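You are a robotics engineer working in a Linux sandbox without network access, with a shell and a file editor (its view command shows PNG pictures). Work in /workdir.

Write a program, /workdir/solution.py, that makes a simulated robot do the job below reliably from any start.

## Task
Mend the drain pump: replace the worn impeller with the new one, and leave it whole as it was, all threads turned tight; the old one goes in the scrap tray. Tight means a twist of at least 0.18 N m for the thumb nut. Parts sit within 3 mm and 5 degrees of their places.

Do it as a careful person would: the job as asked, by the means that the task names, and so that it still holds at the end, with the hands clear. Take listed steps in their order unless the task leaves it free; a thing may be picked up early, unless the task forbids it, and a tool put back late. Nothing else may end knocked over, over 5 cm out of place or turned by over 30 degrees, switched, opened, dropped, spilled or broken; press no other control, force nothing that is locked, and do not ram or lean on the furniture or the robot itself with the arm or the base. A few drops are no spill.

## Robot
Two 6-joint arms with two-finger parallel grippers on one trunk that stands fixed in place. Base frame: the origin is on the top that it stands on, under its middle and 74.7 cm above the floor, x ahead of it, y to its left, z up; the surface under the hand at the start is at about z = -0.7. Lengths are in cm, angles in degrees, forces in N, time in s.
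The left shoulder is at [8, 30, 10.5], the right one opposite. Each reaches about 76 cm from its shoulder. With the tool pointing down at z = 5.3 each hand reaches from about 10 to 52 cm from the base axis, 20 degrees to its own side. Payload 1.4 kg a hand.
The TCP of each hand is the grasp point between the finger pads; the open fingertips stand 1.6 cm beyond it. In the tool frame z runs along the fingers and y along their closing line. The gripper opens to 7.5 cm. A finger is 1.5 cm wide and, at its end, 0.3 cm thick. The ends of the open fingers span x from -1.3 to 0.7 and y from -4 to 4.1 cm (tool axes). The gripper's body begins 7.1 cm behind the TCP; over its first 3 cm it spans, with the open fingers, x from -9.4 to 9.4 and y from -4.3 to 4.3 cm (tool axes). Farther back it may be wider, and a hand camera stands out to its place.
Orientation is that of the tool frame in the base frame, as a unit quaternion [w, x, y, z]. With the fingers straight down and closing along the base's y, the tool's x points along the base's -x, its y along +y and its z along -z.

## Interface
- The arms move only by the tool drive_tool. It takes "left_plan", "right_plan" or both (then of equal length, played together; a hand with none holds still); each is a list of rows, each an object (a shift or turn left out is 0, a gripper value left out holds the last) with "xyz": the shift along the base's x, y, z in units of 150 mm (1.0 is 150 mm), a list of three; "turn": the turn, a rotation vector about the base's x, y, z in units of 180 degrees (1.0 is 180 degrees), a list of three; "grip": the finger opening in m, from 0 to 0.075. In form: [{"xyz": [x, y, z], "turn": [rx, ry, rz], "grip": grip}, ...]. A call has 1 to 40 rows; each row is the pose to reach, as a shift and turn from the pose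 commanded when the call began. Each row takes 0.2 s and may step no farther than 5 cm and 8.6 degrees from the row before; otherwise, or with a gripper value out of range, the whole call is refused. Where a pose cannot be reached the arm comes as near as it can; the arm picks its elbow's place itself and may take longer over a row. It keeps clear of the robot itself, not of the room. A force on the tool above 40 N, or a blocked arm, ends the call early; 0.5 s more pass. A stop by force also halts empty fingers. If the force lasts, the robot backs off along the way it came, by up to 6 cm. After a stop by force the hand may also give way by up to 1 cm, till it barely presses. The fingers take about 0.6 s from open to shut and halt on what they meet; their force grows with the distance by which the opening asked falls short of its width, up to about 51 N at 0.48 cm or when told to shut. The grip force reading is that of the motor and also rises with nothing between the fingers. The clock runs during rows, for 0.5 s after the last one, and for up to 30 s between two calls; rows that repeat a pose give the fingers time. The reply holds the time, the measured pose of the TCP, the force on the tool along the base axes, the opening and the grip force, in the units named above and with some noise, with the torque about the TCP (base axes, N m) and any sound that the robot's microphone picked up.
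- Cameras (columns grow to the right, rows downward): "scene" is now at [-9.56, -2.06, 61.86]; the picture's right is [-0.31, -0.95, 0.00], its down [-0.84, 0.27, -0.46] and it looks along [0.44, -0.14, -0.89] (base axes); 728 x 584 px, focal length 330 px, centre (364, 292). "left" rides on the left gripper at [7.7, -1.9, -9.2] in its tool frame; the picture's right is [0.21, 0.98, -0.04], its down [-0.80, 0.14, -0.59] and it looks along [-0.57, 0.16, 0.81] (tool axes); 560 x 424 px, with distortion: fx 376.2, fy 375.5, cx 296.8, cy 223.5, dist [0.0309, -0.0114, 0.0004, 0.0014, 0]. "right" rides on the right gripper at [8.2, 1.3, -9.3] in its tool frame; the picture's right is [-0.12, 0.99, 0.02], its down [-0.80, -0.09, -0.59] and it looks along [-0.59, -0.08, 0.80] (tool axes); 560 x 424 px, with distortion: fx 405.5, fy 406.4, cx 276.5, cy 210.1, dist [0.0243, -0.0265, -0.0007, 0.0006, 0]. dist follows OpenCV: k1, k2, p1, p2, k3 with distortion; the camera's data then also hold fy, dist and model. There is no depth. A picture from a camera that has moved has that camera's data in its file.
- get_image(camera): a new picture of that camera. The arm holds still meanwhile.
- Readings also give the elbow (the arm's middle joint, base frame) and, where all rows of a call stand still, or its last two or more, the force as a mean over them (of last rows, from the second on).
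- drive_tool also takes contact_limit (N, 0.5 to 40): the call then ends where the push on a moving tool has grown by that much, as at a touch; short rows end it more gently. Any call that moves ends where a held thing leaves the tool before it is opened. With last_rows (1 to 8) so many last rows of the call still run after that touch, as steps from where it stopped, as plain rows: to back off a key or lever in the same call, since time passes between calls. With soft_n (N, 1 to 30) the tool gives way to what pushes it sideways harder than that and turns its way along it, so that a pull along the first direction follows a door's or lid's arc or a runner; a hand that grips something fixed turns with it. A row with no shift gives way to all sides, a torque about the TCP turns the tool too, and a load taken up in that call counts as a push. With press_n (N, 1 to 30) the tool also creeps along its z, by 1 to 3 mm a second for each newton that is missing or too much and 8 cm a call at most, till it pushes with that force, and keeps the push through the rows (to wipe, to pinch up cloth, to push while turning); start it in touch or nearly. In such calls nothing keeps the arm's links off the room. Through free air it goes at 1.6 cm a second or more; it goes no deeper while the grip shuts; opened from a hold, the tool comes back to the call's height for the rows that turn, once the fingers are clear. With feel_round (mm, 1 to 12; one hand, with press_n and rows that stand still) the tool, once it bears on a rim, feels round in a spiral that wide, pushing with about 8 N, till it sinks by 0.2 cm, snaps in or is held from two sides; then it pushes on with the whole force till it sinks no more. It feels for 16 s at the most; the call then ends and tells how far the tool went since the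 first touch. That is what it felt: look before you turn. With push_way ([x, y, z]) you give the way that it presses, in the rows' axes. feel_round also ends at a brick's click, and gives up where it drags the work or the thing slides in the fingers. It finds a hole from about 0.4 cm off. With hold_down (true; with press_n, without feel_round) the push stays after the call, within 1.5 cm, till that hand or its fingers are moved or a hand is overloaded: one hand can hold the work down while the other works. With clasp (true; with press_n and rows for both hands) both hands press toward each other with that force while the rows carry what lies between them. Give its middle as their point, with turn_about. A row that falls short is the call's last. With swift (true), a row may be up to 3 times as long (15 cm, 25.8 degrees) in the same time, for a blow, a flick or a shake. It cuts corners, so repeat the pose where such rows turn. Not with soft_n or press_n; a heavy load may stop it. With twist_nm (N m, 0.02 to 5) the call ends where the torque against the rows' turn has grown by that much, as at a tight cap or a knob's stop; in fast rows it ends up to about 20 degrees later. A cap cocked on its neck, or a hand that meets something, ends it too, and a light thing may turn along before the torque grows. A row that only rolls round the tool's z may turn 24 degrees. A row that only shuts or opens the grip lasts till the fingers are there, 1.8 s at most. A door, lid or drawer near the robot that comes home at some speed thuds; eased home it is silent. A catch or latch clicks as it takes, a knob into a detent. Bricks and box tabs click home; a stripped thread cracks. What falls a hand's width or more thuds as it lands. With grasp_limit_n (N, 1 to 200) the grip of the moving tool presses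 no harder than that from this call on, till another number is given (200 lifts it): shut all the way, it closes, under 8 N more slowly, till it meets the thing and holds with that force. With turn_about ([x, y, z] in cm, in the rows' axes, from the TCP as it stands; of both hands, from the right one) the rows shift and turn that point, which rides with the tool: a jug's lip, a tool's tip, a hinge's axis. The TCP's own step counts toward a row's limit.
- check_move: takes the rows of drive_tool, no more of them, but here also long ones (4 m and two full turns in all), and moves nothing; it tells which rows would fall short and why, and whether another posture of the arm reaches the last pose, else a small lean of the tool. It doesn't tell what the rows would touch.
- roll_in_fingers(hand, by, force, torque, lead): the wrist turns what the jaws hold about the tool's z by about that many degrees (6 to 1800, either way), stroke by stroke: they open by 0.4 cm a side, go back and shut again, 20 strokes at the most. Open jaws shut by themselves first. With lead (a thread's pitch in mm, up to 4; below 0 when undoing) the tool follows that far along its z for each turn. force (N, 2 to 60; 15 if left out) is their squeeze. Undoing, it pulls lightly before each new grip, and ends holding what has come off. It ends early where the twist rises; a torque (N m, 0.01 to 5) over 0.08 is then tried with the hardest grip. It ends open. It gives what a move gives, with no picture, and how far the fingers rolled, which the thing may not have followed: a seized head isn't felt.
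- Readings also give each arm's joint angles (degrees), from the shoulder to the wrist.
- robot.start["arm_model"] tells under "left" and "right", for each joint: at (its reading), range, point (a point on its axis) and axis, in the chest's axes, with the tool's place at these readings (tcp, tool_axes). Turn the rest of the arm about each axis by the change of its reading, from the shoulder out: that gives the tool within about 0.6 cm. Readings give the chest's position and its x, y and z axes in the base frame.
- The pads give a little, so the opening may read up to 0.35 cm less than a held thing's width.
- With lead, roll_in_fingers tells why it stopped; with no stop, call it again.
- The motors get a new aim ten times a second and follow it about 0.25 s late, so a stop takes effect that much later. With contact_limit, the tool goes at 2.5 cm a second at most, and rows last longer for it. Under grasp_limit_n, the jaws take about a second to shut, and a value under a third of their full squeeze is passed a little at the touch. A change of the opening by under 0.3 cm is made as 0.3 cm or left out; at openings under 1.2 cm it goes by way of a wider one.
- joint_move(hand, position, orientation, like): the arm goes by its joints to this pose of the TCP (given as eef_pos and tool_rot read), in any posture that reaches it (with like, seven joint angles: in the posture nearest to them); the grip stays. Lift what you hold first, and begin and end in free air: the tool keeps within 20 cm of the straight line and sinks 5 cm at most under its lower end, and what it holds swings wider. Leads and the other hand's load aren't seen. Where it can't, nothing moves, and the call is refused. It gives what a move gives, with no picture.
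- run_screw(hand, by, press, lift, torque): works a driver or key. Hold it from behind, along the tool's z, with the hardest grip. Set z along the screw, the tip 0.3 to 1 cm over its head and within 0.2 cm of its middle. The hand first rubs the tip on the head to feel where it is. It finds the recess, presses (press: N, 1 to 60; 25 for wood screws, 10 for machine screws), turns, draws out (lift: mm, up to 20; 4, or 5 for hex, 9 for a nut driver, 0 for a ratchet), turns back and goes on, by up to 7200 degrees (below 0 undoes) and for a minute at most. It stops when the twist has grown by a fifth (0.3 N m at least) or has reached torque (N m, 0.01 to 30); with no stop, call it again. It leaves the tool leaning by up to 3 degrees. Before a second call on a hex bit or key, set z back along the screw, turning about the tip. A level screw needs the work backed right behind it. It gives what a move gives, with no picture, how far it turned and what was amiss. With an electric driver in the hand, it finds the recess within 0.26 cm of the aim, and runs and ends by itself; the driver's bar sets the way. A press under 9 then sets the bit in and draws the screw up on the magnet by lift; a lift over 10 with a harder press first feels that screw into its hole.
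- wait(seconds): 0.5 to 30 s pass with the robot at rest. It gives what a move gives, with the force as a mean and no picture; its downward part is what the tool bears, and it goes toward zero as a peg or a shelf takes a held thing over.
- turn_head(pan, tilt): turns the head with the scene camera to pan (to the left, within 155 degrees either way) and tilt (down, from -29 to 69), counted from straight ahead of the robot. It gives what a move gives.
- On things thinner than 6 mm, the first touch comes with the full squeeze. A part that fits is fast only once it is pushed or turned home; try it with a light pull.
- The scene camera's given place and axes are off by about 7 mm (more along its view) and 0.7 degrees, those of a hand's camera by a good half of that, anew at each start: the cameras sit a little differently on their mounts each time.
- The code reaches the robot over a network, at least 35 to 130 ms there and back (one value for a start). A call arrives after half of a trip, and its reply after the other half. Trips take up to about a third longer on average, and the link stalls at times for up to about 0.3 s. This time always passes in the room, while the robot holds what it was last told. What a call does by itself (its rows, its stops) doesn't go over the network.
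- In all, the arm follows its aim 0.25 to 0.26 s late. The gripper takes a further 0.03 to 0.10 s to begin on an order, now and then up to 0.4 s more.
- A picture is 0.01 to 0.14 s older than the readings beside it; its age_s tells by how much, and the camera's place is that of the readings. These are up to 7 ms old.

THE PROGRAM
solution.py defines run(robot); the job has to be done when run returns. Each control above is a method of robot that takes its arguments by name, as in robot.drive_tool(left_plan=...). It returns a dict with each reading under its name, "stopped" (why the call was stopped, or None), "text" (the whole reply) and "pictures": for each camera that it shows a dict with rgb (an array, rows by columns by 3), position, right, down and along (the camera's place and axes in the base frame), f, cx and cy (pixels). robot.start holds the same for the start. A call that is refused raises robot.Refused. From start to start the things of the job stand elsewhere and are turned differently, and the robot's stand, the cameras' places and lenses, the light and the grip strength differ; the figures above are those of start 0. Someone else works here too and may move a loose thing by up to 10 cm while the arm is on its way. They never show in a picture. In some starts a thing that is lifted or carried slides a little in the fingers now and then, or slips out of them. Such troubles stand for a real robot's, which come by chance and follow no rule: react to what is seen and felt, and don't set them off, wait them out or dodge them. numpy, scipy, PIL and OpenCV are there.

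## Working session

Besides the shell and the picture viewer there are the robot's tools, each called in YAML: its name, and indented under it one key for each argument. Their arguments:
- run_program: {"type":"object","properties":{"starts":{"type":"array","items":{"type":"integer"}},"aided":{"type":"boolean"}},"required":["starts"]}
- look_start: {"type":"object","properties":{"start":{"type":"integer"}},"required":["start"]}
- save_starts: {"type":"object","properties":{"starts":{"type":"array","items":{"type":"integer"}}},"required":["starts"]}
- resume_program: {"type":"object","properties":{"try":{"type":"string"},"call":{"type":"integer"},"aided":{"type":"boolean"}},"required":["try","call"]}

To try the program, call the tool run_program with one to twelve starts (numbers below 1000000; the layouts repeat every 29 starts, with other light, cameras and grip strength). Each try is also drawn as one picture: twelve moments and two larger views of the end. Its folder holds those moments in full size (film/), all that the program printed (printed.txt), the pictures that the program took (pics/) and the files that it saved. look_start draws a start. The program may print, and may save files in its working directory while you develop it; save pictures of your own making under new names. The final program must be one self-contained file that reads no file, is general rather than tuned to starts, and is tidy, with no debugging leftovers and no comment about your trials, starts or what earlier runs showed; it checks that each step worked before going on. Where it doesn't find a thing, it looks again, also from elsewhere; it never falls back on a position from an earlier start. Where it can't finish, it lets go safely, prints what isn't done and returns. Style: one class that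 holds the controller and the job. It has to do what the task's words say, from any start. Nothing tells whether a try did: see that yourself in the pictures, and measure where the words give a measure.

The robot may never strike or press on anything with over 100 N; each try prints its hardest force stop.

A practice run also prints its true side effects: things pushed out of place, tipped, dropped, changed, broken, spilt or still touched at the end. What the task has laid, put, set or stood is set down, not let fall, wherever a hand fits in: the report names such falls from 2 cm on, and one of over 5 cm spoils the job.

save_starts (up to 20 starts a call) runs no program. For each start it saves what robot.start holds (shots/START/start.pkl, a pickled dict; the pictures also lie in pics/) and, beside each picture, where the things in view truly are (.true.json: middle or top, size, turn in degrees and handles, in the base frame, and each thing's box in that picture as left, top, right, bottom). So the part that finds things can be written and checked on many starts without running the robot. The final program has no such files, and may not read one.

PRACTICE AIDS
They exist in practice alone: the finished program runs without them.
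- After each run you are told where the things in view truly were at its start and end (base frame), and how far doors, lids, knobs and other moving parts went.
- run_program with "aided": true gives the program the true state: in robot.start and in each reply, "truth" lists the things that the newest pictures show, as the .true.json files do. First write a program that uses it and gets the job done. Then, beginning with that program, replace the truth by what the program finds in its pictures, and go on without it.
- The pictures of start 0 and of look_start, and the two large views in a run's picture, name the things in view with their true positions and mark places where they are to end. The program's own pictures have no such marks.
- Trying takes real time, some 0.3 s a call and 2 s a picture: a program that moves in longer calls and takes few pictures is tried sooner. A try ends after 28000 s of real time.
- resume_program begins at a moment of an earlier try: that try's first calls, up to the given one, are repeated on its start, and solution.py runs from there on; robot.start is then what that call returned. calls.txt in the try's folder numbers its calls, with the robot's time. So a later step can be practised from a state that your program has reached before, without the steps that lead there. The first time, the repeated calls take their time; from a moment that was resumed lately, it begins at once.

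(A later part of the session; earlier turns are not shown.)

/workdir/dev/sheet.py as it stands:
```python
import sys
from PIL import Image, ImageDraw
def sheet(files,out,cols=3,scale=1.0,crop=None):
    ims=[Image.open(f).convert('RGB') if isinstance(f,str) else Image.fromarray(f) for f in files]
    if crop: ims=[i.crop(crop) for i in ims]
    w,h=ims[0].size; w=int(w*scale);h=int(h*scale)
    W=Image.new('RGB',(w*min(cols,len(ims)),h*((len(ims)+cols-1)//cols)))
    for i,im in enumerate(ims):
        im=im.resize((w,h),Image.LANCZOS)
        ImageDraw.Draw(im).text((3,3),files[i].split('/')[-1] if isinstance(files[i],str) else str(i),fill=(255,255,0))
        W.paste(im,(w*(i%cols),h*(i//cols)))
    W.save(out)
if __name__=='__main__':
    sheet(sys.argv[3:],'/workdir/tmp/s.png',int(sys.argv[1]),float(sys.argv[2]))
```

```bash
cd /workdir && cat build.sh && ls dev tmp | head -80 && cat dev/x_slip.py && wc -l src/*.py
```

```text
#!/bin/bash
cd /workdir
if [ "$1" = final ]; then cat src/*.py | grep -v '#D$' > solution.py; else cat src/*.py dev/hooks.py $1 > solution.py; fi
python -m py_compile solution.py && wc -l solution.py
dev:
base.py
e1.py
e2.py
e3.py
e4.py
e5.py
e6.py
e7.py
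ed.py
eng.py
extract.py
hooks.py
kin.py
lib.py
log.sh
mis.sh
nudge.py
plan.py
planall.sh
rd.py
rng.sh
sheet.py
vis.py
x_drop.py
x_lift.py
x_slip.py

tmp:
a.png
a1.py
a10.py
a11.py
a2.py
a3.py
a4.py
a5.py
a6.py
a7.py
a8.py
a9.py
all.txt
b.png
b1.py
b10.py
b11.py
b2.py
b3.py
b4.py
b5.py
b6.py
b7.py
b8.py
b9.py
ba.pkl
ba.py
ba2.py
ba3.py
ba3_019_start10.pkl
ba3_019_start16.pkl
ba3_021_start0.pkl
ba3_021_start1.pkl
ba3_021_start11.pkl
ba3_021_start14.pkl
ba3_021_start15.pkl
ba3_021_start2.pkl
ba3_021_start24.pkl
ba3_021_start28.pkl
ba3_021_start29.pkl
ba3_021_start3.pkl
ba3_021_start8.pkl
ba3_021_start9.pkl
ba3s.py
c.png
c.py
c1.py
c2.py
c3.py
c4.py
c5.py


# practice only: let the held part slip at random moments
import sys as _sys
SLIP_P=0.008; SLIP_MAX=2; SLIP_ONLY=None; SLIP_SEED=2
_drive=PumpRepair.drive; _S=Record(n=0,rng=None,parts=[])
def _d(self,poses,gap=None,**o):
    caller=_sys._getframe(1).f_code.co_name; c2=_sys._getframe(2).f_code.co_name
    if self.held and _S.n<SLIP_MAX and not any(p is self.held for p in _S.parts) and (caller=='travel' or (caller=='rise' and c2=='take')) and (not SLIP_ONLY or self.held.name in SLIP_ONLY):
        if _S.rng is None: _S.rng=np.random.default_rng(SLIP_SEED+int(abs(self.pump.pose[0,3])*1e5))
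        hit=np.flatnonzero(_S.rng.random(len(poses))<SLIP_P*(0.4 if caller=='rise' else 1))
        if len(hit):
            _S.n+=1; _S.parts.append(self.held); _drive(self,poses[:hit[0]+1],gap,**o); part,self.held=self.held,None
            self.note('FORCED',part.name,caller,carry(inv(self.pump.pose),[place(self.tool()@part.hold)])[0])
            k=hit[0]+1; _drive(self,[*poses[k:k+1],*poses[k-1:][:2][-1:]],self.read('finger_gap')+.5)
            self.held=part; return _drive(self,[self.aim()]*2,0)
    return _drive(self,poses,gap,**o)
PumpRepair.drive=_d
_print=print
def print(*a,**k):
    if 'file' in k or not str(a[0]).startswith('Mishap'): _print(*((str(a[0])[:90],) if 'file' not in k else a),**k)
  364 src/a_geo.py
  217 src/b_vis.py
 1213 src/c_job.py
 1794 total
```

```bash
cd /workdir && cat dev/lib.py
```

```text
import sys,json,glob,pickle,time
sys.path.insert(0,'/workdir/dev')
from sheet import sheet
exec(''.join(open(f).read() for f in sorted(glob.glob('/workdir/src/*.py'))))
np.set_printoptions(precision=2,suppress=True,linewidth=200)
def shot(s):
    d=pickle.load(open(f'/workdir/shots/{s}/start.pkl','rb')); T=json.load(open(glob.glob(f'/workdir/shots/{s}/pics/*scene.true.json')[0]))
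    T=T if isinstance(T,list) else T['things']
    return d,{t['name']:t for t in T}
def yawof(p): return np.arctan2(p[1,0],p[0,0])/DEG
def overlay(view,things,others=(),k=2,col=(0,255,0),im=None,gamma=.8):
    if im is None: im=cv2.resize((255*(view.image/255)**gamma).astype(np.uint8),None,fx=k,fy=k,interpolation=cv2.INTER_CUBIC)
    for u in project(view,visible_edges(view,things,others)[:,:3]): cv2.circle(im,tuple(np.round((u+.5)*k-.5).astype(int).tolist()),1 if k>1 else 0,col,-1)
    return im
class Fake:
    class Refused(Exception): pass
    def __init__(s,d): s.start=d
    def get_image(s,camera): return {'pictures':s.start['pictures']}
PumpRepair.note=PumpRepair.trace=lambda *a:None
def job(s):
    d,T=shot(s); return PumpRepair(Fake(d)),T
def load(r):
    L=pickle.load(open(f'/workdir/runs/{r}/log.pkl','rb')); last=None; tr=L['truth']; L['read']={}; L['tru']={}
    files=[f for f in sorted(glob.glob(f'/workdir/runs/{r}/pics/*.png'),key=lambda f:int(f.split('/')[-1].split('_')[0])) if '/000_' not in f]; L['file']={}
    for n,(c,k,rep) in enumerate(L['rec'],1):
        if 'left_eef_pos' in rep: last=rep
        if rep.get('truth'): tr=rep['truth']
        if c=='get_image' and files: L['file'][n]=files.pop(0)
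        L['read'][n]=last; L['tru'][n]=tr
    return L
def rpose(rep,side):
    p=shift(rep[side+'_eef_pos']); p[:3,:3]=Rotation.from_quat(np.roll(rep[side+'_tool_rot'],-1)).as_matrix(); return p
def centre(name,scale):
    p=np.vstack([corners(s) for s in sized(name,scale)]); return (p.min(0)+p.max(0))/2
def tview(L,t):
    p=dict(L['rec'][t['call']-1][2]['pictures'][t['cam']]); p['rgb']=cv2.imread(L['file'][t['call']])[...,::-1]
    v=make_view(p,t['pose']); v.camera=t['cam']
    if t['cam']!='scene': v.mask=PumpRepair.finger_mask(None,v,t['tool'],t['gap'])
    mk=lambda l:[Record(name=n,pose=p,solids=sized(n,1 if n in('scrap tray','base plate') else t['scale'])) for n,p in l]
    return v,mk(t['things']),mk(t['others'])

def true_scale(L):
    S={}
    for n in L['tru']:
        for t in L['tru'][n]: S.setdefault(t['name'],t.get('size'))
    a=np.array([S['clamp bar'][0],S['pump housing'][1]]); b=np.array([13,9.89])
    return (((a-.05)/b).max()+((a+.05)/b).min())/2
def crop(L,t,half=70,k=4,ov=True):
    v,th,ot=tview(L,t); im=overlay(v,th,ot,k=k) if ov else cv2.resize((255*(v.image/255)**.8).astype(np.uint8),None,fx=k,fy=k,interpolation=cv2.INTER_CUBIC)
    c=project(v,carry(th[0].pose,[centre(th[0].name,t['scale'])]))[0]
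    im=cv2.copyMakeBorder(im,half*k,half*k,half*k,half*k,0); x,y=np.clip(c*k,0,np.array(im.shape[1::-1])-2*half*k).astype(int)
    im=im[y:y+2*half*k,x:x+2*half*k].copy(); cv2.putText(im,f"{t['call']} {t['match']:.2f}",(5,20),0,.6,(255,255,0),2); return im
def tile(ims,n,w=420,f='tmp/s.png'):
    ims=[cv2.resize(i,(w,w*i.shape[0]//i.shape[1]),interpolation=cv2.INTER_AREA) for i in ims]; h=max(i.shape[0] for i in ims)
    ims=[cv2.copyMakeBorder(i,0,h-i.shape[0],0,0,0) for i in ims]; ims+=[0*ims[0]]*(-len(ims)%n)
    cv2.imwrite('/workdir/'+f,np.vstack([np.hstack(ims[i:i+n]) for i in range(0,len(ims),n)])[...,::-1])
_cmp=lambda *a:''
import traceback as _tb
class Stop(Exception): pass
class Replay(Fake):
    def __init__(s,run,until):
        s.L=load(run); s.n=0; s.until=until; s.start=s.L.get('start') or shot(int(run.split('start')[1]))[0]
    def nxt(s,c):
        if s.n>=s.until: raise Stop
        s.n+=1; c0,k,r=s.L['rec'][s.n-1]; assert c==c0,(s.n,c,c0); r=dict(r)
        if c=='get_image': r['pictures']={a:dict(p,rgb=cv2.imread(s.L['file'][s.n])[...,::-1]) for a,p in r['pictures'].items()}
        return r
    def get_image(s,**k): return s.nxt('get_image')
    def __getattr__(s,c): return lambda **k:s.nxt(c)
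def replay(run,until):
    j=PumpRepair(Replay(run,until))
    try: j.run()
    except Stop: pass
    return j
def drops(pat='024_*'):
    for f in sorted(glob.glob(f'/workdir/runs/{pat}/drops.pkl')):
        r=f.split('/')[-2]; L=load(r)
        for d in pickle.load(open(f,'rb')):
            j=PumpRepair(Fake(L['start'])); j.set_scale(L['scale']); j.table.pose=up(L['pump'][2,3]-PLATE); j.bare=L['bare']; j.wood=d['wood']; j.walls=d['walls']; j.rim=d['rim']; j.strangers=d['strangers']
            for a,b in zip(j.arms,L['arms']): a.errors,a.anchor,a.mount=b.errors,b.anchor,b.mount
            j.arm=j.arms[d['arm']=='right']
            al=[j.leaflet,j.tray,j.pump,j.plate,*j.parts]
            for n,p,s in d['things']:
                t=[t for t in al if t.name==n and t.pose is None][0]; t.pose,t.solids=p,s
            for t in j.parts:
                if t.pose is None or t.pose[2,3]<3: t.where='table'
            part=[t for t in al if t.name==d['name']][0]; part.last_seen=d['last']; part.where='fallen'; views=[]
            for c,cam,pose,m in d['views']:
                p=dict(L['rec'][c-1][2]['pictures'][cam]); p['rgb']=cv2.imread(L['file'][c])[...,::-1]; v=make_view(p,pose); v.camera=cam; v.call=c; v.reading=L['read'][c]
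                v.mask=np.unpackbits(m).reshape(v.mask.shape); views.append(v)
            j.reading=L['read'][c]; j.arm.command=j.read_pose(j.arm)
            yield r,j,part,views,d['truth'][0]
def searches(pat):
    for f in sorted(glob.glob(f'/workdir/runs/{pat}/searches.pkl')):
        r=f.split('/')[-2]; L=load(r)
        for d in pickle.load(open(f,'rb')):
            if not d['views']: continue
            j=PumpRepair.__new__(PumpRepair); vars(j).update(d['state']); part=d['thing']; views=[]
            for t in (j.pump,*j.parts): t.solids=sized(t.name,j.scale)
            for c,cam,pose,m in d['views']:
                p=dict(L['rec'][c-1][2]['pictures'][cam]); p['rgb']=cv2.imread(L['file'][c])[...,::-1]; v=make_view(p,pose); v.camera=cam; v.call=c; v.reading=L['read'][c]
                v.mask=np.unpackbits(m).reshape(v.mask.shape); views.append(v)
            tw=[carry(t.pose,[centre(t.name,j.scale)])[0] for t in j.things() if t.name==part.name]; T=None
            for n in range(d['call']+1,max(L['tru'])):
                c=[t for t in L['tru'][n] if part.name in t['name'] and 'centre' in t and all(norm(x-t['centre'])>1.5 for x in tw)]
                if c and L['rec'][n-1][0]=='get_image': T=c[0]; break
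            yield f"{r[:3]}/{r[9:]}@{d['call']}",j,part,views,T
```

```bash
cd /workdir && cat src/c_job.py | sed -n 1,620p
```

```text
# ---------------------------------------------------------------- the job

# For each kind of part: its colour; its width between the fingers, the height of the fingertips
# over its foot and how many degrees off its y axis they may close; in how many steps of a full turn
# it fits; and the heights over its seat at which it first meets the pump and is free of it.
KINDS = {
    "thumb nut": dict(colour="blue", width=2.45, tips=0.6, slant=90, fold=24, entry=1.57, free=2.6),
    "clamp bar": dict(colour="grey", width=4.14, tips=0.4, slant=0, fold=1, entry=2.92, free=3.8),
    "housing": dict(colour="grey", width=2.9, tips=4, slant=30, fold=1, entry=1.2, free=4.5),
    "shaft clip": dict(colour="red", width=1.48, tips=0.3, slant=90, fold=24, entry=0.73, free=3.5),
    "worn impeller": dict(colour="brown", width=1.52, tips=1.75, slant=90, fold=4, entry=3.11, free=4),
    "new impeller": dict(colour="white", width=1.52, tips=1.75, slant=90, fold=4, entry=3.11, free=4),
}
VIVID = ("red", "blue")
PITCH = 0.1
THREAD = 0.65
TIGHT = 0.18
GOOD_MATCH, SURE_MATCH = 0.5, 0.66


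class PumpRepair:
    """The controller and the job. A step that fails raises RuntimeError."""

    def __init__(self, robot):
        self.robot, self.reading = robot, robot.start
        self.random = np.random.default_rng(0)
        self.arms = [Record(side=side, errors=ARM_ERRORS[0], anchor=base_error(ARM_ERRORS[0]), match=0)
                     for side in BASES]
        for self.arm in self.arms:
            self.arm.command = self.read_pose(self.arm)
            picture = robot.start["pictures"][self.arm.side]
            self.arm.mount = self.arm.stated_mount = inv(self.arm.command) @ camera_pose(picture)
            self.fit_fingers(make_view(picture, camera_pose(picture)))
        self.table = Record(name="table", solids=[TABLE], pose=up(-0.5), margin=0)
        self.trunk = Record(name="trunk", solids=sized("trunk"), pose=SAME, margin=0.2)
        self.mast = Record(name="mast", solids=sized("trunk")[2:3], pose=SAME, margin=2.5)
        self.feet = Record(name="foot plates", solids=sized("foot plates"), pose=SAME, margin=0.2)
        self.leaflet = Record(name="leaflet", pose=None, margin=0.6)
        self.tray = Record(name="scrap tray", solids=sized("scrap tray"), pose=None, margin=0.5,
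                           colour="yellow", width=10, fold=2, where="table")
        self.pump = Record(name="pump", pose=None, margin=0)
        self.plate = Record(name="base plate", solids=sized("base plate"), pose=None, margin=0)
        seats = [("thumb nut", (STUD, 0, 7.6)), ("thumb nut", (-STUD, 0, 7.6)),
                 ("clamp bar", (0, 0, 7.09)), ("housing", (0, 0, 3.93)), ("shaft clip", (0, 0, 6.59)),
                 ("worn impeller", (0, 0, 4.12)), ("new impeller", (0, 0, 4.12))]
        self.parts = [Record(name=name, seat=np.array(seat), pose=None, where="pump", margin=0,
                             **KINDS[name]) for name, seat in seats]
        *self.nuts, self.bar, self.housing, self.clip, self.worn, self.new = self.parts
        self.new.where = "table"
        self.walls = Record(name="walls", solids=[], pose=SAME, margin=0)
        self.part, self.held, self.strangers, self.wood = None, None, [], {}
        self.cells = np.stack(np.meshgrid(np.arange(-12, 56, 0.5), np.arange(-70, 70, 0.5),
                                          indexing="ij"), -1)
        self.bare = np.zeros(self.cells.shape[:2], bool)
        self.set_scale(1.0)

    # ------------------------------------------------------------ what is where

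    def set_scale(self, scale):
        self.scale = scale
        for thing in (self.pump, *self.parts):
            thing.solids = sized(thing.name, scale)
        if self.pump.pose is not None:
            self.set_pump(self.pump.pose)

    def set_pump(self, pose):
        self.pump.pose = self.plate.pose = pose
        for part in self.assembly()[2:]:
            part.pose = self.seat(part)

    def seat(self, part):
        return self.pump.pose @ shift(part.seat * self.scale)

    def assembly(self):
        return [self.pump, self.plate] + [part for part in self.parts if part.where == "pump"]

    def miss(self, part):
        """Forget the pose of a part that has fallen, but for the search."""
        part.pose, part.last_seen, part.where = None, part.pose, "fallen"

    def things(self, *but):
        """The things of the job that stand at a known place."""
        return [thing for thing in (self.leaflet, self.tray, self.pump, self.plate, *self.parts)
                if thing.pose is not None and all(thing is not other for other in (self.held, *but))]

    def obstacles(self, *but):
        """All that the working arm has to keep clear of, apart from the table."""
        idle = self.body(self.idle_arm())
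        strangers = [stranger for stranger in self.strangers
                     if clearance(np.r_[place(stranger.pose), 1][None], self.things()) > 0]
        return [*self.things(*but), self.trunk, self.mast, self.feet, self.walls, *strangers,
                lumps(idle[idle[:, 3] > 0.7])]

    def idle_arm(self):
        return self.arms[self.arm is self.arms[0]]

    def body(self, arm):
        """Balls that fill an arm and its hand as they stand."""
        joints = joint_angles(arm.side, self.read_pose(arm)) + arm.errors[:6]
        links = arm.anchor @ link_poses(arm.side, joints)
        hand = carry_balls(links[-1], hand_balls(self.reading[arm.side + "_finger_gap"]))
        return np.vstack([arm_balls(links), hand])

    def on_table(self, spots):
        return np.concatenate([spots, 0 * spots[..., :1] + self.table.pose[2, 3]], -1)

    # ------------------------------------------------------------ moving an arm

    def call(self, control, **arguments):
        try:
            reply = getattr(self.robot, control)(**arguments)
        except self.robot.Refused as refusal:
            raise RuntimeError(f"{control} was refused: {refusal}") from refusal
        if "left_eef_pos" in reply:
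            self.reading = reply
        return reply

    def read(self, name):
        return self.reading[f"{self.arm.side}_{name}"]

    def read_pose(self, arm):
        pose = shift(self.reading[arm.side + "_eef_pos"])
        pose[:3, :3] = Rotation.from_quat(np.roll(self.reading[arm.side + "_tool_rot"], -1)).as_matrix()
        return pose

    def true(self, pose):
        """Where the tool truly is when it reads this pose."""
        arm = self.arm
        return arm.anchor @ tool_pose(arm.side, joint_angles(arm.side, pose) + arm.errors[:6])

    def tool(self):
        return self.true(self.read_pose(self.arm))

    def aim(self):
        return self.true(self.arm.command)

    def joints(self, poses):
        """The joint readings at which the tool truly has these poses."""
        return joint_angles(self.arm.side, inv(self.arm.anchor) @ poses) - self.arm.errors[:6]

    def in_reach(self, poses, spare=3 * DEG):
        joints = self.joints(poses)
        return ((joints > JOINT_RANGES[0] + spare) & (joints < JOINT_RANGES[1] - spare)).all(-1)

    def leaned(self, poses):
        """The poses, with the fingers swung outward just as far as it takes to reach them."""
        poses = swung = np.array(poses)
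        outward = (place(poses) - BASES[self.arm.side]) * (1, 1, 0)
        axis = np.cross(outward / norm(outward, axis=-1, keepdims=True), Z)
        for _ in range(12):
            swing = turn(axis * 3 * DEG * ~self.in_reach(swung)[..., None])
            swung = shift(place(poses)) @ swing @ shift(-place(poses)) @ swung
        return np.where(self.in_reach(swung)[..., None, None], swung, poses)

    def room(self, poses, gap, things, load=None):
        """How clear arm, hand and load stay of the things at each pose; -inf out of reach."""
        room = np.full(poses.shape[:-2], -np.inf)
        fine = self.in_reach(poses, 2 * DEG)
        if fine.any():
            balls = hand_balls(gap)
            if load:
                balls = np.vstack([balls, carry_balls(load.hold, part_balls(load))])
            hand = carry_balls(poses[fine], balls)
            limbs = arm_balls(link_poses(self.arm.side, self.joints(poses[fine])))
            wrist, upper = hand[:, :11, None], limbs[:, None, :6]
            apart = norm((wrist - upper)[..., :3], axis=-1) - wrist[..., 3] - upper[..., 3]
            room[fine] = np.minimum(clearance(np.concatenate([hand, limbs[:, 6:]], 1), things),
                                    3 * apart.min((1, 2)) + 0.5)
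        return room

    def drive(self, poses, gap=None, **options):
        """Take the tool through the poses, a row for each; tells why it stopped early, if so."""
        arm, poses = self.arm, np.array(poses)
        if not self.in_reach(poses, -8 * DEG).all():
            raise RuntimeError("a pose is out of the arm's reach")
        targets = tool_pose(arm.side, self.joints(poses))
        for first in range(0, len(targets), 40):
            rows, last = [], np.zeros(3)
            for target in targets[first:first + 40]:
                twist = rotation(target @ inv(arm.command))
                if norm(twist - last) > np.pi:
                    twist *= 1 - 2 * np.pi / norm(twist)
                last = twist
                rows.append({"xyz": ((place(target) - place(arm.command)) / 15).round(7).tolist(),
                             "turn": (twist / np.pi).round(7).tolist()})
            if gap is not None:
                rows[0]["grip"] = min(gap, 7.5) / 100
            stopped = self.call("drive_tool", **{arm.side + "_plan": rows}, **options)["stopped"]
            arm.command = self.read_pose(arm) if stopped or "short by" in self.reading["text"] else target
            if stopped:
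                break
        if self.held and self.read("finger_force") < 15:
            self.call("wait", seconds=1.5)
        if self.held and self.read("finger_gap") < self.held.least_gap:
            part, self.held = self.held, None
            part.pose = self.tool() @ part.hold
            self.miss(part)
            raise RuntimeError(f"the {part.name} slipped out of the fingers")
        if stopped and "twist_nm" not in options:
            raise RuntimeError(stopped)
        return stopped

    def glide(self, goal, step=1.0):
        self.drive(line(self.aim(), goal, step))

    def grip(self, gap):
        self.drive([self.aim()], gap)

    def rise(self, height, step=0.7):
        self.drive(self.leaned(line(self.aim(), up(height) @ self.aim(), step)))

    def settle(self, goal, within=0.12, point=(0, 0, 0)):
        """Correct for the joints' friction till this point of the tool is at its goal."""
        for _ in range(4):
            tool = self.tool()
            here, there = carry(tool, [point])[0], carry(goal, [point])[0]
            twist = rotation(goal @ inv(tool))
            twist *= abs(twist) > np.array([0.7, 0.7, 8 * within]) * DEG
            if norm((there - here) * (1, 1, 0.4)) < within and not twist.any():
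                return
            aim = shift(there - here) @ turn(twist, here) @ self.aim()
            if norm(place(aim) - place(goal)) > 0.9:
                return
            self.glide(aim, 0.7)

    def find_way(self, goal, gap, margin):
        """Rows of a low way to a pose that keeps clear of everything known, or None."""
        side, start = self.arm.side, self.aim()
        things, ends = [self.table, *self.obstacles()], np.array([start, goal])
        inward = (BASES[side] - place(ends)) * (1, 1, 0)
        inward -= 22 * inward / norm(inward, axis=1, keepdims=True)
        best = Record(spare=[])
        ways = [(0, 0), *product((0, 0.5, 1), (7, 11, 14, 17, 19, 21))]
        for attempt in range(200):
            if attempt < len(ways):
                pull, height = ways[attempt]
                lifted = self.leaned(shift(pull * inward) @ up(np.maximum(height - ends[:, 2, 3], 0)) @ ends)
                stops = self.joints(np.array([start, *lifted, goal]))
            else:
                stops = best.stops.copy()
                stops[1:3] += (self.random.normal(size=(2, 6)) * self.random.random((2, 1))
                               * (12, 12, 10, 12, 8, 50) * DEG)
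            stops[1:3] = np.clip(stops[1:3], JOINT_RANGES[0] + 3 * DEG, JOINT_RANGES[1] - 3 * DEG)
            path = self.true(tool_pose(side, joint_path(side, stops)))
            room = self.room(path, gap, things, self.held)
            gone = np.r_[0, np.cumsum(norm(np.diff(place(path), axis=0), axis=1))]
            wanted = np.minimum(room[0] + 0.2 * gone, room[-1] + 0.2 * (gone[-1] - gone))
            wanted = np.clip(wanted - 0.3, -3, margin)
            spare = [(room - least)[2:].min(initial=0) for least in (wanted - 0.6 * abs(wanted), wanted)]
            if spare > best.spare:
                best = Record(spare=spare, stops=stops, path=path)
            if not any(spare):
                break
        self.note("travel", attempt, best.spare[-1])  #D
        return best.path[::-2][::-1] if best.spare[0] > -0.15 else None

    def travel(self, goal, gap=None, margin=1.5):
        """Go to a pose round all that is in the way."""
        self.arm.anchor = base_error(self.arm.errors)
        way = self.find_way(goal, max(gap or 0, self.read("finger_gap")), margin)
        if way is None:
            raise RuntimeError("there is no clear way for the arm")
        self.drive(way, gap)
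        command, reading = self.arm.command, self.read_pose(self.arm)
        self.arm.command = (shift(0.3 * (place(reading) - place(command)))
                            @ turn(0.3 * rotation(reading @ inv(command)), place(command)) @ command)

    def stand_clear(self):
        """Shift the hand sideways if it stands close to the leaflet."""
        if self.room(self.aim()[None], 7.5, [self.leaflet])[0] < 3:
            ways = carry(spin(Z, np.arange(0, 360, 15) * DEG), np.outer(range(1, 7), X))
            poses = self.leaned(shift(ways) @ self.aim())
            self.drive(poses[self.room(poses, 7.5, self.obstacles()).sum(1).argmax()])

    def parked(self, inward=0):
        """The hand's pose when drawn up and back, and swung by this angle toward the other arm."""
        base = BASES[self.arm.side]
        return self.leaned(shift(base) @ spin(Z, -inward * np.sign(base[1])) @ shift((19, 0, 19)) @ DOWN)

    def make_way(self, inward):
        """Park an arm before it is known what stands below it."""
        self.stand_clear()
        self.rise(19 - self.tool()[2, 3])
        self.travel(self.parked(inward))

    def touch_down(self, limit):
        """Lower the hand in small steps till something bears it."""
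        for _ in range(int(limit / 0.35) + 1):
            before = self.tool()[2, 3]
            self.rise(-0.35)
            if before - self.tool()[2, 3] < 0.12:
                return
        raise RuntimeError("nothing bears the part where it should rest")

    # ------------------------------------------------------------ seeing

    def finger_mask(self, view, tool, gap):
< truncated lines 298-375 >
...or
            view.pose = inv(motion) @ view.pose
        return match > GOOD_MATCH

    def check_hold(self, view):
        """Measure how the held part sits in the fingers; it may have slid in them."""
        part, tool = self.held, self.tool()
        part.pose = tool @ part.hold
        sight_line = tool @ spin(Y, -35 * DEG)
        twist = (0.5 if part is self.bar else 3) * DEG
        firm = self.fit([view], [part], sight_line, np.array([0.2, 0.03, 0.02, 0.01, 0.02, twist]), 2)
        slid = self.fit([view], [part], sight_line, np.array([0.4, 0.03, 0.4, 0.02, 0.1, twist]), 15)
        motion, match = slid if slid[1] > firm[1] + 0.08 else firm
        if match < GOOD_MATCH:
            far = self.fit([view], [part], tool, np.array([1, 0.05, 1, 0.02, 0.15, twist]), 150)
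            motion, match = far if far[1] > GOOD_MATCH + 0.12 else firm
        if match > GOOD_MATCH:
            part.pose = motion @ part.pose
            part.hold = inv(tool) @ part.pose
        self.note("hold", part.name, firm[1], slid[1], place(part.hold), part.hold[:2, 2] / DEG, _cmp(part.name, part.pose, part.solids))  #D
        return match > GOOD_MATCH

    def colours(self, view):
        """The view's colour layers, by the colour that the top has in it."""
        spots = self.cells[self.bare] if self.bare.any() else self.cells[44:84, 60:220]
        pixels = project(view, self.on_table(spots)).reshape(-1, 2)
        pixels = pixels[lookup(view.mask | silhouette(view, self.things()), pixels, 1) == 0]
        if len(pixels) > 150 or view.camera not in self.wood:
            tones = view.image[pixels[:, 1].astype(int), pixels[:, 0].astype(int)]
            self.wood[view.camera] = np.log(np.median(tones if len(tones) else view.image[0], 0) + 8)
        return colours(view, self.wood[view.camera])

    def wrong_end(self, view, thing):
        """For a nut, how much of its blue end looks like brass in the view, or its brass end blue."""
        if thing.name != "thumb nut":
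            return 0
        rings = corners(NUT_ENDS) * self.scale
        points = carry(thing.pose, rings)
        pixels = project(view, points)
        covered = hidden(points, place(view.pose), [thing, *self.things()]) | lookup(view.mask, pixels, 1)
        warmth = lookup(np.log((view.image[..., 0] + 8) / (view.image[..., 2] + 8)), pixels)
        return 2 * np.mean((np.where(rings[:, 2] > 1, warmth, -warmth) > 0.15) > covered)

    def shows(self, view, thing, match):
        """Whether a fit is to be believed; one of a small part also has to have its colours."""
        inside = silhouette(view, [thing]) > view.mask
        tint = self.colours(view)[thing.colour][inside].sum() / (inside.sum() + 1)
        coloured = thing.colour not in VIVID or tint > 0.4 > self.wrong_end(view, thing)
        return match > GOOD_MATCH and coloured

    def find_pump(self, view):
        """Find the pump in a head picture by its two blue nuts."""
        layer = self.colours(view)["blue"] & (silhouette(view, [self.leaflet]) == 0)
        spots = [(area, unproject(view, centre, self.table.pose[2, 3] + PLATE + 9))
                 for area, centre, _ in patches(layer)]
        spots = [spot for area, spot in spots if 1.5 < area / pixels_per_cm(view, spot) ** 2 < 10]
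        best = (0.4, None, 1.0)
        for pair in combinations(sorted(spots, key=lambda spot: spot[1]), 2):
            way = pair[0] - pair[1]
            if 0.85 < norm(way) / (2 * STUD) < 1.15:
                self.set_scale(norm(way) / (2 * STUD))
                self.set_pump(shift(np.mean(pair, 0) - 9 * Z) @ spin(Z, np.arctan2(way[1], way[0])))
                _, match = self.fit_pump(view, 0.5, 5)
                if match > best[0]:
                    best = (match, self.pump.pose, self.scale)
        if best[1] is None:
            for thing in self.assembly():
                thing.pose = None
            return False
        self.set_scale(best[2])
        self.set_pump(best[1])
        return True

    def map_bench(self, view):
        """Find the rim of the bench; there may be a wall wherever it isn't the robot's side."""
        self.walls.pose = shift(self.on_table(self.pump.pose[:2, 3])) @ spin(Z, heading(self.pump.pose))
        mask = view.mask | grown(silhouette(view, [self.leaflet, self.feet]), 3)
        self.rim = xs, ys = find_rim(Record(**{**vars(view), "mask": mask}), self.walls.pose)
        self.walls.solids = [box(*span, (-50, 99)) for span in (
            (xs, (ys[1], 200)), ((-200, xs[0]), (-99, 99)), ((xs[1], 200), (-99, 99)))]

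    def inside_rim(self, points):
        """How far inside the bench's rim the points are."""
        local, (low, high) = carry(inv(self.walls.pose), points)[..., :2], np.transpose(self.rim)
        return np.minimum(local - low, high - local).min(-1)

    def map_table(self, view):
        """Note where a head picture shows the bare top, and where things that aren't the job's."""
        wood = cv2.medianBlur(self.colours(view)["wood"].astype(np.uint8), 5)
        known = silhouette(view, [*self.things(), self.feet] + [self.held] * bool(self.held))
        covered = grown(view.mask | known, 2)
        pixels = project(view, self.on_table(self.cells))
        self.bare = np.where(lookup(covered, pixels, 1), self.bare, lookup(wood, pixels) > 0)
        self.strangers = [stranger for stranger in self.strangers
                          if not lookup(wood > covered, project(view, [place(stranger.pose)]))]
        for area, centre, patch in patches(grown(grown(wood | covered, 6) == 0, 6)):
            spot = unproject(view, centre, self.table.pose[2, 3] + 2)
            radius = np.sqrt(area / np.pi) / pixels_per_cm(view, spot)
            if 2 < radius < 6 and wood[grown(patch, 6) > patch].mean() > 0.4:
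                self.strangers = [other for other in self.strangers if norm(place(other.pose) - spot) > 2]
                self.strangers.append(Record(solids=[drum(radius, (-2, 4))], pose=shift(spot), margin=0))

    def taken(self, view, *but):
        """The pixels that show the robot or a known thing."""
        robot = [self.trunk, self.feet, *(lumps(self.body(arm)[:11]) for arm in self.arms)]
        return silhouette(view, robot + self.things(self.tray, *but) + [self.held] * bool(self.held))

    def tint(self, view, thing):
        """The pixels that have a thing's colour and don't belong to a look-alike."""
        alike = [other for other in self.things(thing) if other.name == thing.name]
        alike += self.strangers * (thing.colour in VIVID)
        return self.colours(view)[thing.colour] > silhouette(view, alike)

    def seek(self, view, thing):
        """Search a whole picture for a thing that lies flat; sets its pose if it is there."""
        open_view = (view.mask | self.taken(view, thing)) == 0
        guesses = []
        for area, centre, patch in patches(self.tint(view, thing) & open_view):
            spot = unproject(view, centre, self.table.pose[2, 3] + 0.6)
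            pose = shift(self.on_table(spot[:2]))
            whole = silhouette(view, [Record(solids=thing.solids, pose=pose)]).sum()
            if not 0.3 * whole < area < 2.5 * whole or self.inside_rim([spot]) < 1:
                continue
            for yaw in np.arange(0, 360 / thing.fold, 15) * DEG:
                guess = Record(solids=thing.solids, pose=pose @ spin(Z, yaw))
                for _ in range(3):
                    shape = silhouette(view, [guess])
                    moments = cv2.moments(shape & open_view)
                    if moments["m00"]:
                        middle = np.array([moments["m10"], moments["m01"]]) / moments["m00"]
                        guess.pose = shift(spot - unproject(view, middle, spot[2])) @ guess.pose
                guesses.append(((shape & patch).sum() / (shape | patch).sum(), guess.pose))
        best = (1.1, None)
        for overlap, thing.pose in sorted(guesses, key=lambda entry: -entry[0])[:8]:
            thing.pose, match = self.fit_lying(view, thing)
            self.note("  seek", thing.name, view.camera, overlap, match, place(thing.pose))  #D
            if overlap + match > best[0] and min(overlap, match) > 0.45 > self.wrong_end(view, thing):
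                best = (overlap + match, thing.pose)
        thing.pose = best[1]
        return thing.pose is not None

    def clues(self, view, thing):
        """A layer that tells how much each pixel speaks for a lost thing, from -1 to 1."""
        wood, taken = self.colours(view)["wood"], self.taken(view, thing, self.plate)
        doubtful = silhouette(view, [self.leaflet]) if thing.colour in VIVID else taken
        clues = np.where(self.tint(view, thing), 1 - 0.7 * doubtful, -0.3 - 0.7 * (wood > taken))
        return cv2.GaussianBlur(clues * (view.mask == 0), (0, 0), 1.5)

    def seek_fallen(self, views, thing, spot):
        """Search several pictures for a thing that lies anyhow near a spot; sets its pose if so."""
        points = np.vstack([inner_points(thing, self.random) for _ in range(2)])
        middle, balls = shift(points.mean(0)), self.random.permutation(part_balls(thing))[:60]
        others = [self.table, self.trunk, self.feet, *self.things(self.leaflet)]

        def merit(poses):
            afloat = abs(clearance(carry_balls(poses, balls), others))
            return support(views, carry(poses, points)).mean((0, -1)) - 0.3 * np.maximum(afloat - 0.2, 0)

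        def shaken(poses, size, count):
            steps = self.random.normal(size=(len(poses), count, 6)) * np.linspace(0, size, count)[:, None]
            return poses[:, None] @ middle @ shift(steps[..., :3]) @ turn(0.4 * steps[..., 3:]) @ inv(middle)

        def fitted(pose):
            thing.pose = pose
            thing.pose = pose = self.fit(views, [thing], pose @ middle, leeway(0.7, 10))[0] @ pose
            counts = np.array([len(visible_edges(view, [thing], others[3:])) + 1 for view in views])
            matches = [self.fit([view], [thing], pose @ middle, leeway(0.15, 0.3))[1]
                       - 0.4 * self.wrong_end(view, thing) for view in views]
            match = np.average(matches, weights=counts)
            return (match + 0.3 * merit(pose) - 0.5) * counts.sum(), match, pose

        steps = self.random.normal(size=(2, 5000, 3))
        poses = shift(spot + 2.5 * steps[0]) @ turn(1.6 * steps[1]) @ inv(middle)
        poses = poses[np.argsort(-merit(poses))[:60]]
        for size in np.geomspace(1.5, 0.2, 20):
            poses = shaken(poses, size, 25)
            poses = poses[range(60), merit(poses).argmax(1)]
        poses, fits = poses[np.argsort(-merit(poses))[:24]], []
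        ways_up = (SAME, turn(np.pi * Y, place(thing.solids[0].pose)))
        for _ in range(3):
            fits = sorted([*fits, *map(fitted, poses.reshape(-1, 4, 4))], key=lambda fit: -fit[0])
            poses = shaken(np.array([fit[2] @ way for fit in fits[:3] for way in ways_up]), 0.5, 3)
        evidence, match, pose = fits[0]
        self.note("fallen", thing.name, len(views), evidence, match, merit(pose), _cmp(thing.name, pose, thing.solids))  #D
        thing.pose = pose if evidence > 20 and match > GOOD_MATCH and merit(pose) > 0.1 else None
        return thing.pose is not None

    def fit_lying(self, view, thing):
        """The pose in which the view shows a thing that lies flat near its known place."""
        foot = shift(self.on_table(thing.pose[:2, 3])) @ up(TRAY_FLOOR * (thing.where == "tray"))
        thing.pose = foot @ spin(Z, heading(thing.pose))
        spread = np.array([0.5, 0.5, 0.1, 0.3 * DEG, 0.3 * DEG, 6 * DEG])
        motion, match = self.fit([view], [thing], foot, spread, 6)
        return motion @ thing.pose, match

    def face_outlet(self, view):
        """Turn the housing's pose to where the view shows the outlet, which alone tells its turn."""
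        housing, fits = self.housing, []
        for housing.pose in housing.pose @ spin(Z, np.arange(0, 360, 3) * DEG):
            outlet = Record(solids=housing.solids[-1:], pose=housing.pose)
            edges = carry_edges(inv(outlet.pose), visible_edges(view, [outlet], self.things(self.leaflet)))
            _, match = align([(view, edges)], outlet.pose, leeway(0.03, 0.5), 3)
            fits.append((len(edges) * (match - 0.45) + 10 * (not fits), outlet.pose))
        housing.pose = max(fits, key=lambda fit: fit[0])[1]
        self.note("outlet", fits[0][0], max(fit[0] for fit in fits[3:-2]), np.argmax([fit[0] for fit in fits]))  #D

    def seated(self, view, part):
        """Whether the view shows a part in its place on the pump; if not, it counts as fallen."""
        seat, fits = self.seat(part), []
        if lookup(view.mask, project(view, carry(seat, part_balls(part)[:, :3])), 1).mean() > 0.6:
            part.pose, part.where = None, "fallen"
            return False
        part.pose, part.where = seat, "pump"
        self.take_bearings(view)
        for yaw in range(0, 90, 5) if part.fold == 4 else [0]:
            part.pose = seat @ spin(Z, yaw * DEG)
            motion, match = self.fit([view], [part], seat, leeway(0.1, 1.5), 3)
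            fits.append((motion @ part.pose, match))
        part.pose, match = max(fits, key=lambda fit: fit[1])
        if part is self.housing:
            self.face_outlet(view)
        error, eye = inv(seat) @ part.pose, place(inv(seat) @ view.pose)
        self.note("seated", part.name, match, place(error), rotation(error) / DEG, _cmp(part.name, seat, part.solids))  #D
        askew = max(tilt(error), abs(heading(error)) * (part.fold == 1))
        aside = max(norm(np.cross(place(error), eye)) / norm(eye), norm(place(error)) / 2)
        there = self.shows(view, part, match - 0.08) and aside < 0.28 and askew < 5 * DEG
        part.pose, part.where = (seat, "pump") if there else (None, "fallen")
        return there

    def inspect(self, spot, views):
        """Bring the hand camera to a clear view of a spot, from another side than in the views."""
        gap = self.read("finger_gap") if self.held else 7.5
        points = spot + 4 * np.array([0 * X, X, -X, Y, -Y])
        ways = spin(Z, self.random.uniform(0, 2 * np.pi, 600)) @ spin(Y, self.random.uniform(-0.5, 0.3, 600))
        poses = shift(spot) @ ways @ shift(self.random.uniform((-22, 0, 7), (0, 0, 20), (600, 3))) @ DOWN
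        poses = poses[self.room(poses, gap, [self.table, *self.obstacles()], self.held) > 3.5]
        eyes = place(poses @ self.arm.mount)
        clear = [1 - hidden(points, eye, self.obstacles()).mean() for eye in eyes]
        fresh = np.min([norm(eyes - place(view.pose), axis=1) for view in views], axis=0)
        worth = (self.sight(poses, points, gap) * clear + 0.03 * np.minimum(fresh, 15)
                 - 0.025 * norm(eyes - spot, axis=1))
        for pose in poses[np.argsort(-worth)[:3]]:
            if self.find_way(pose, gap, 4) is not None:
                return self.travel(pose, None if self.held else gap, 4)

    def search(self, thing):
```

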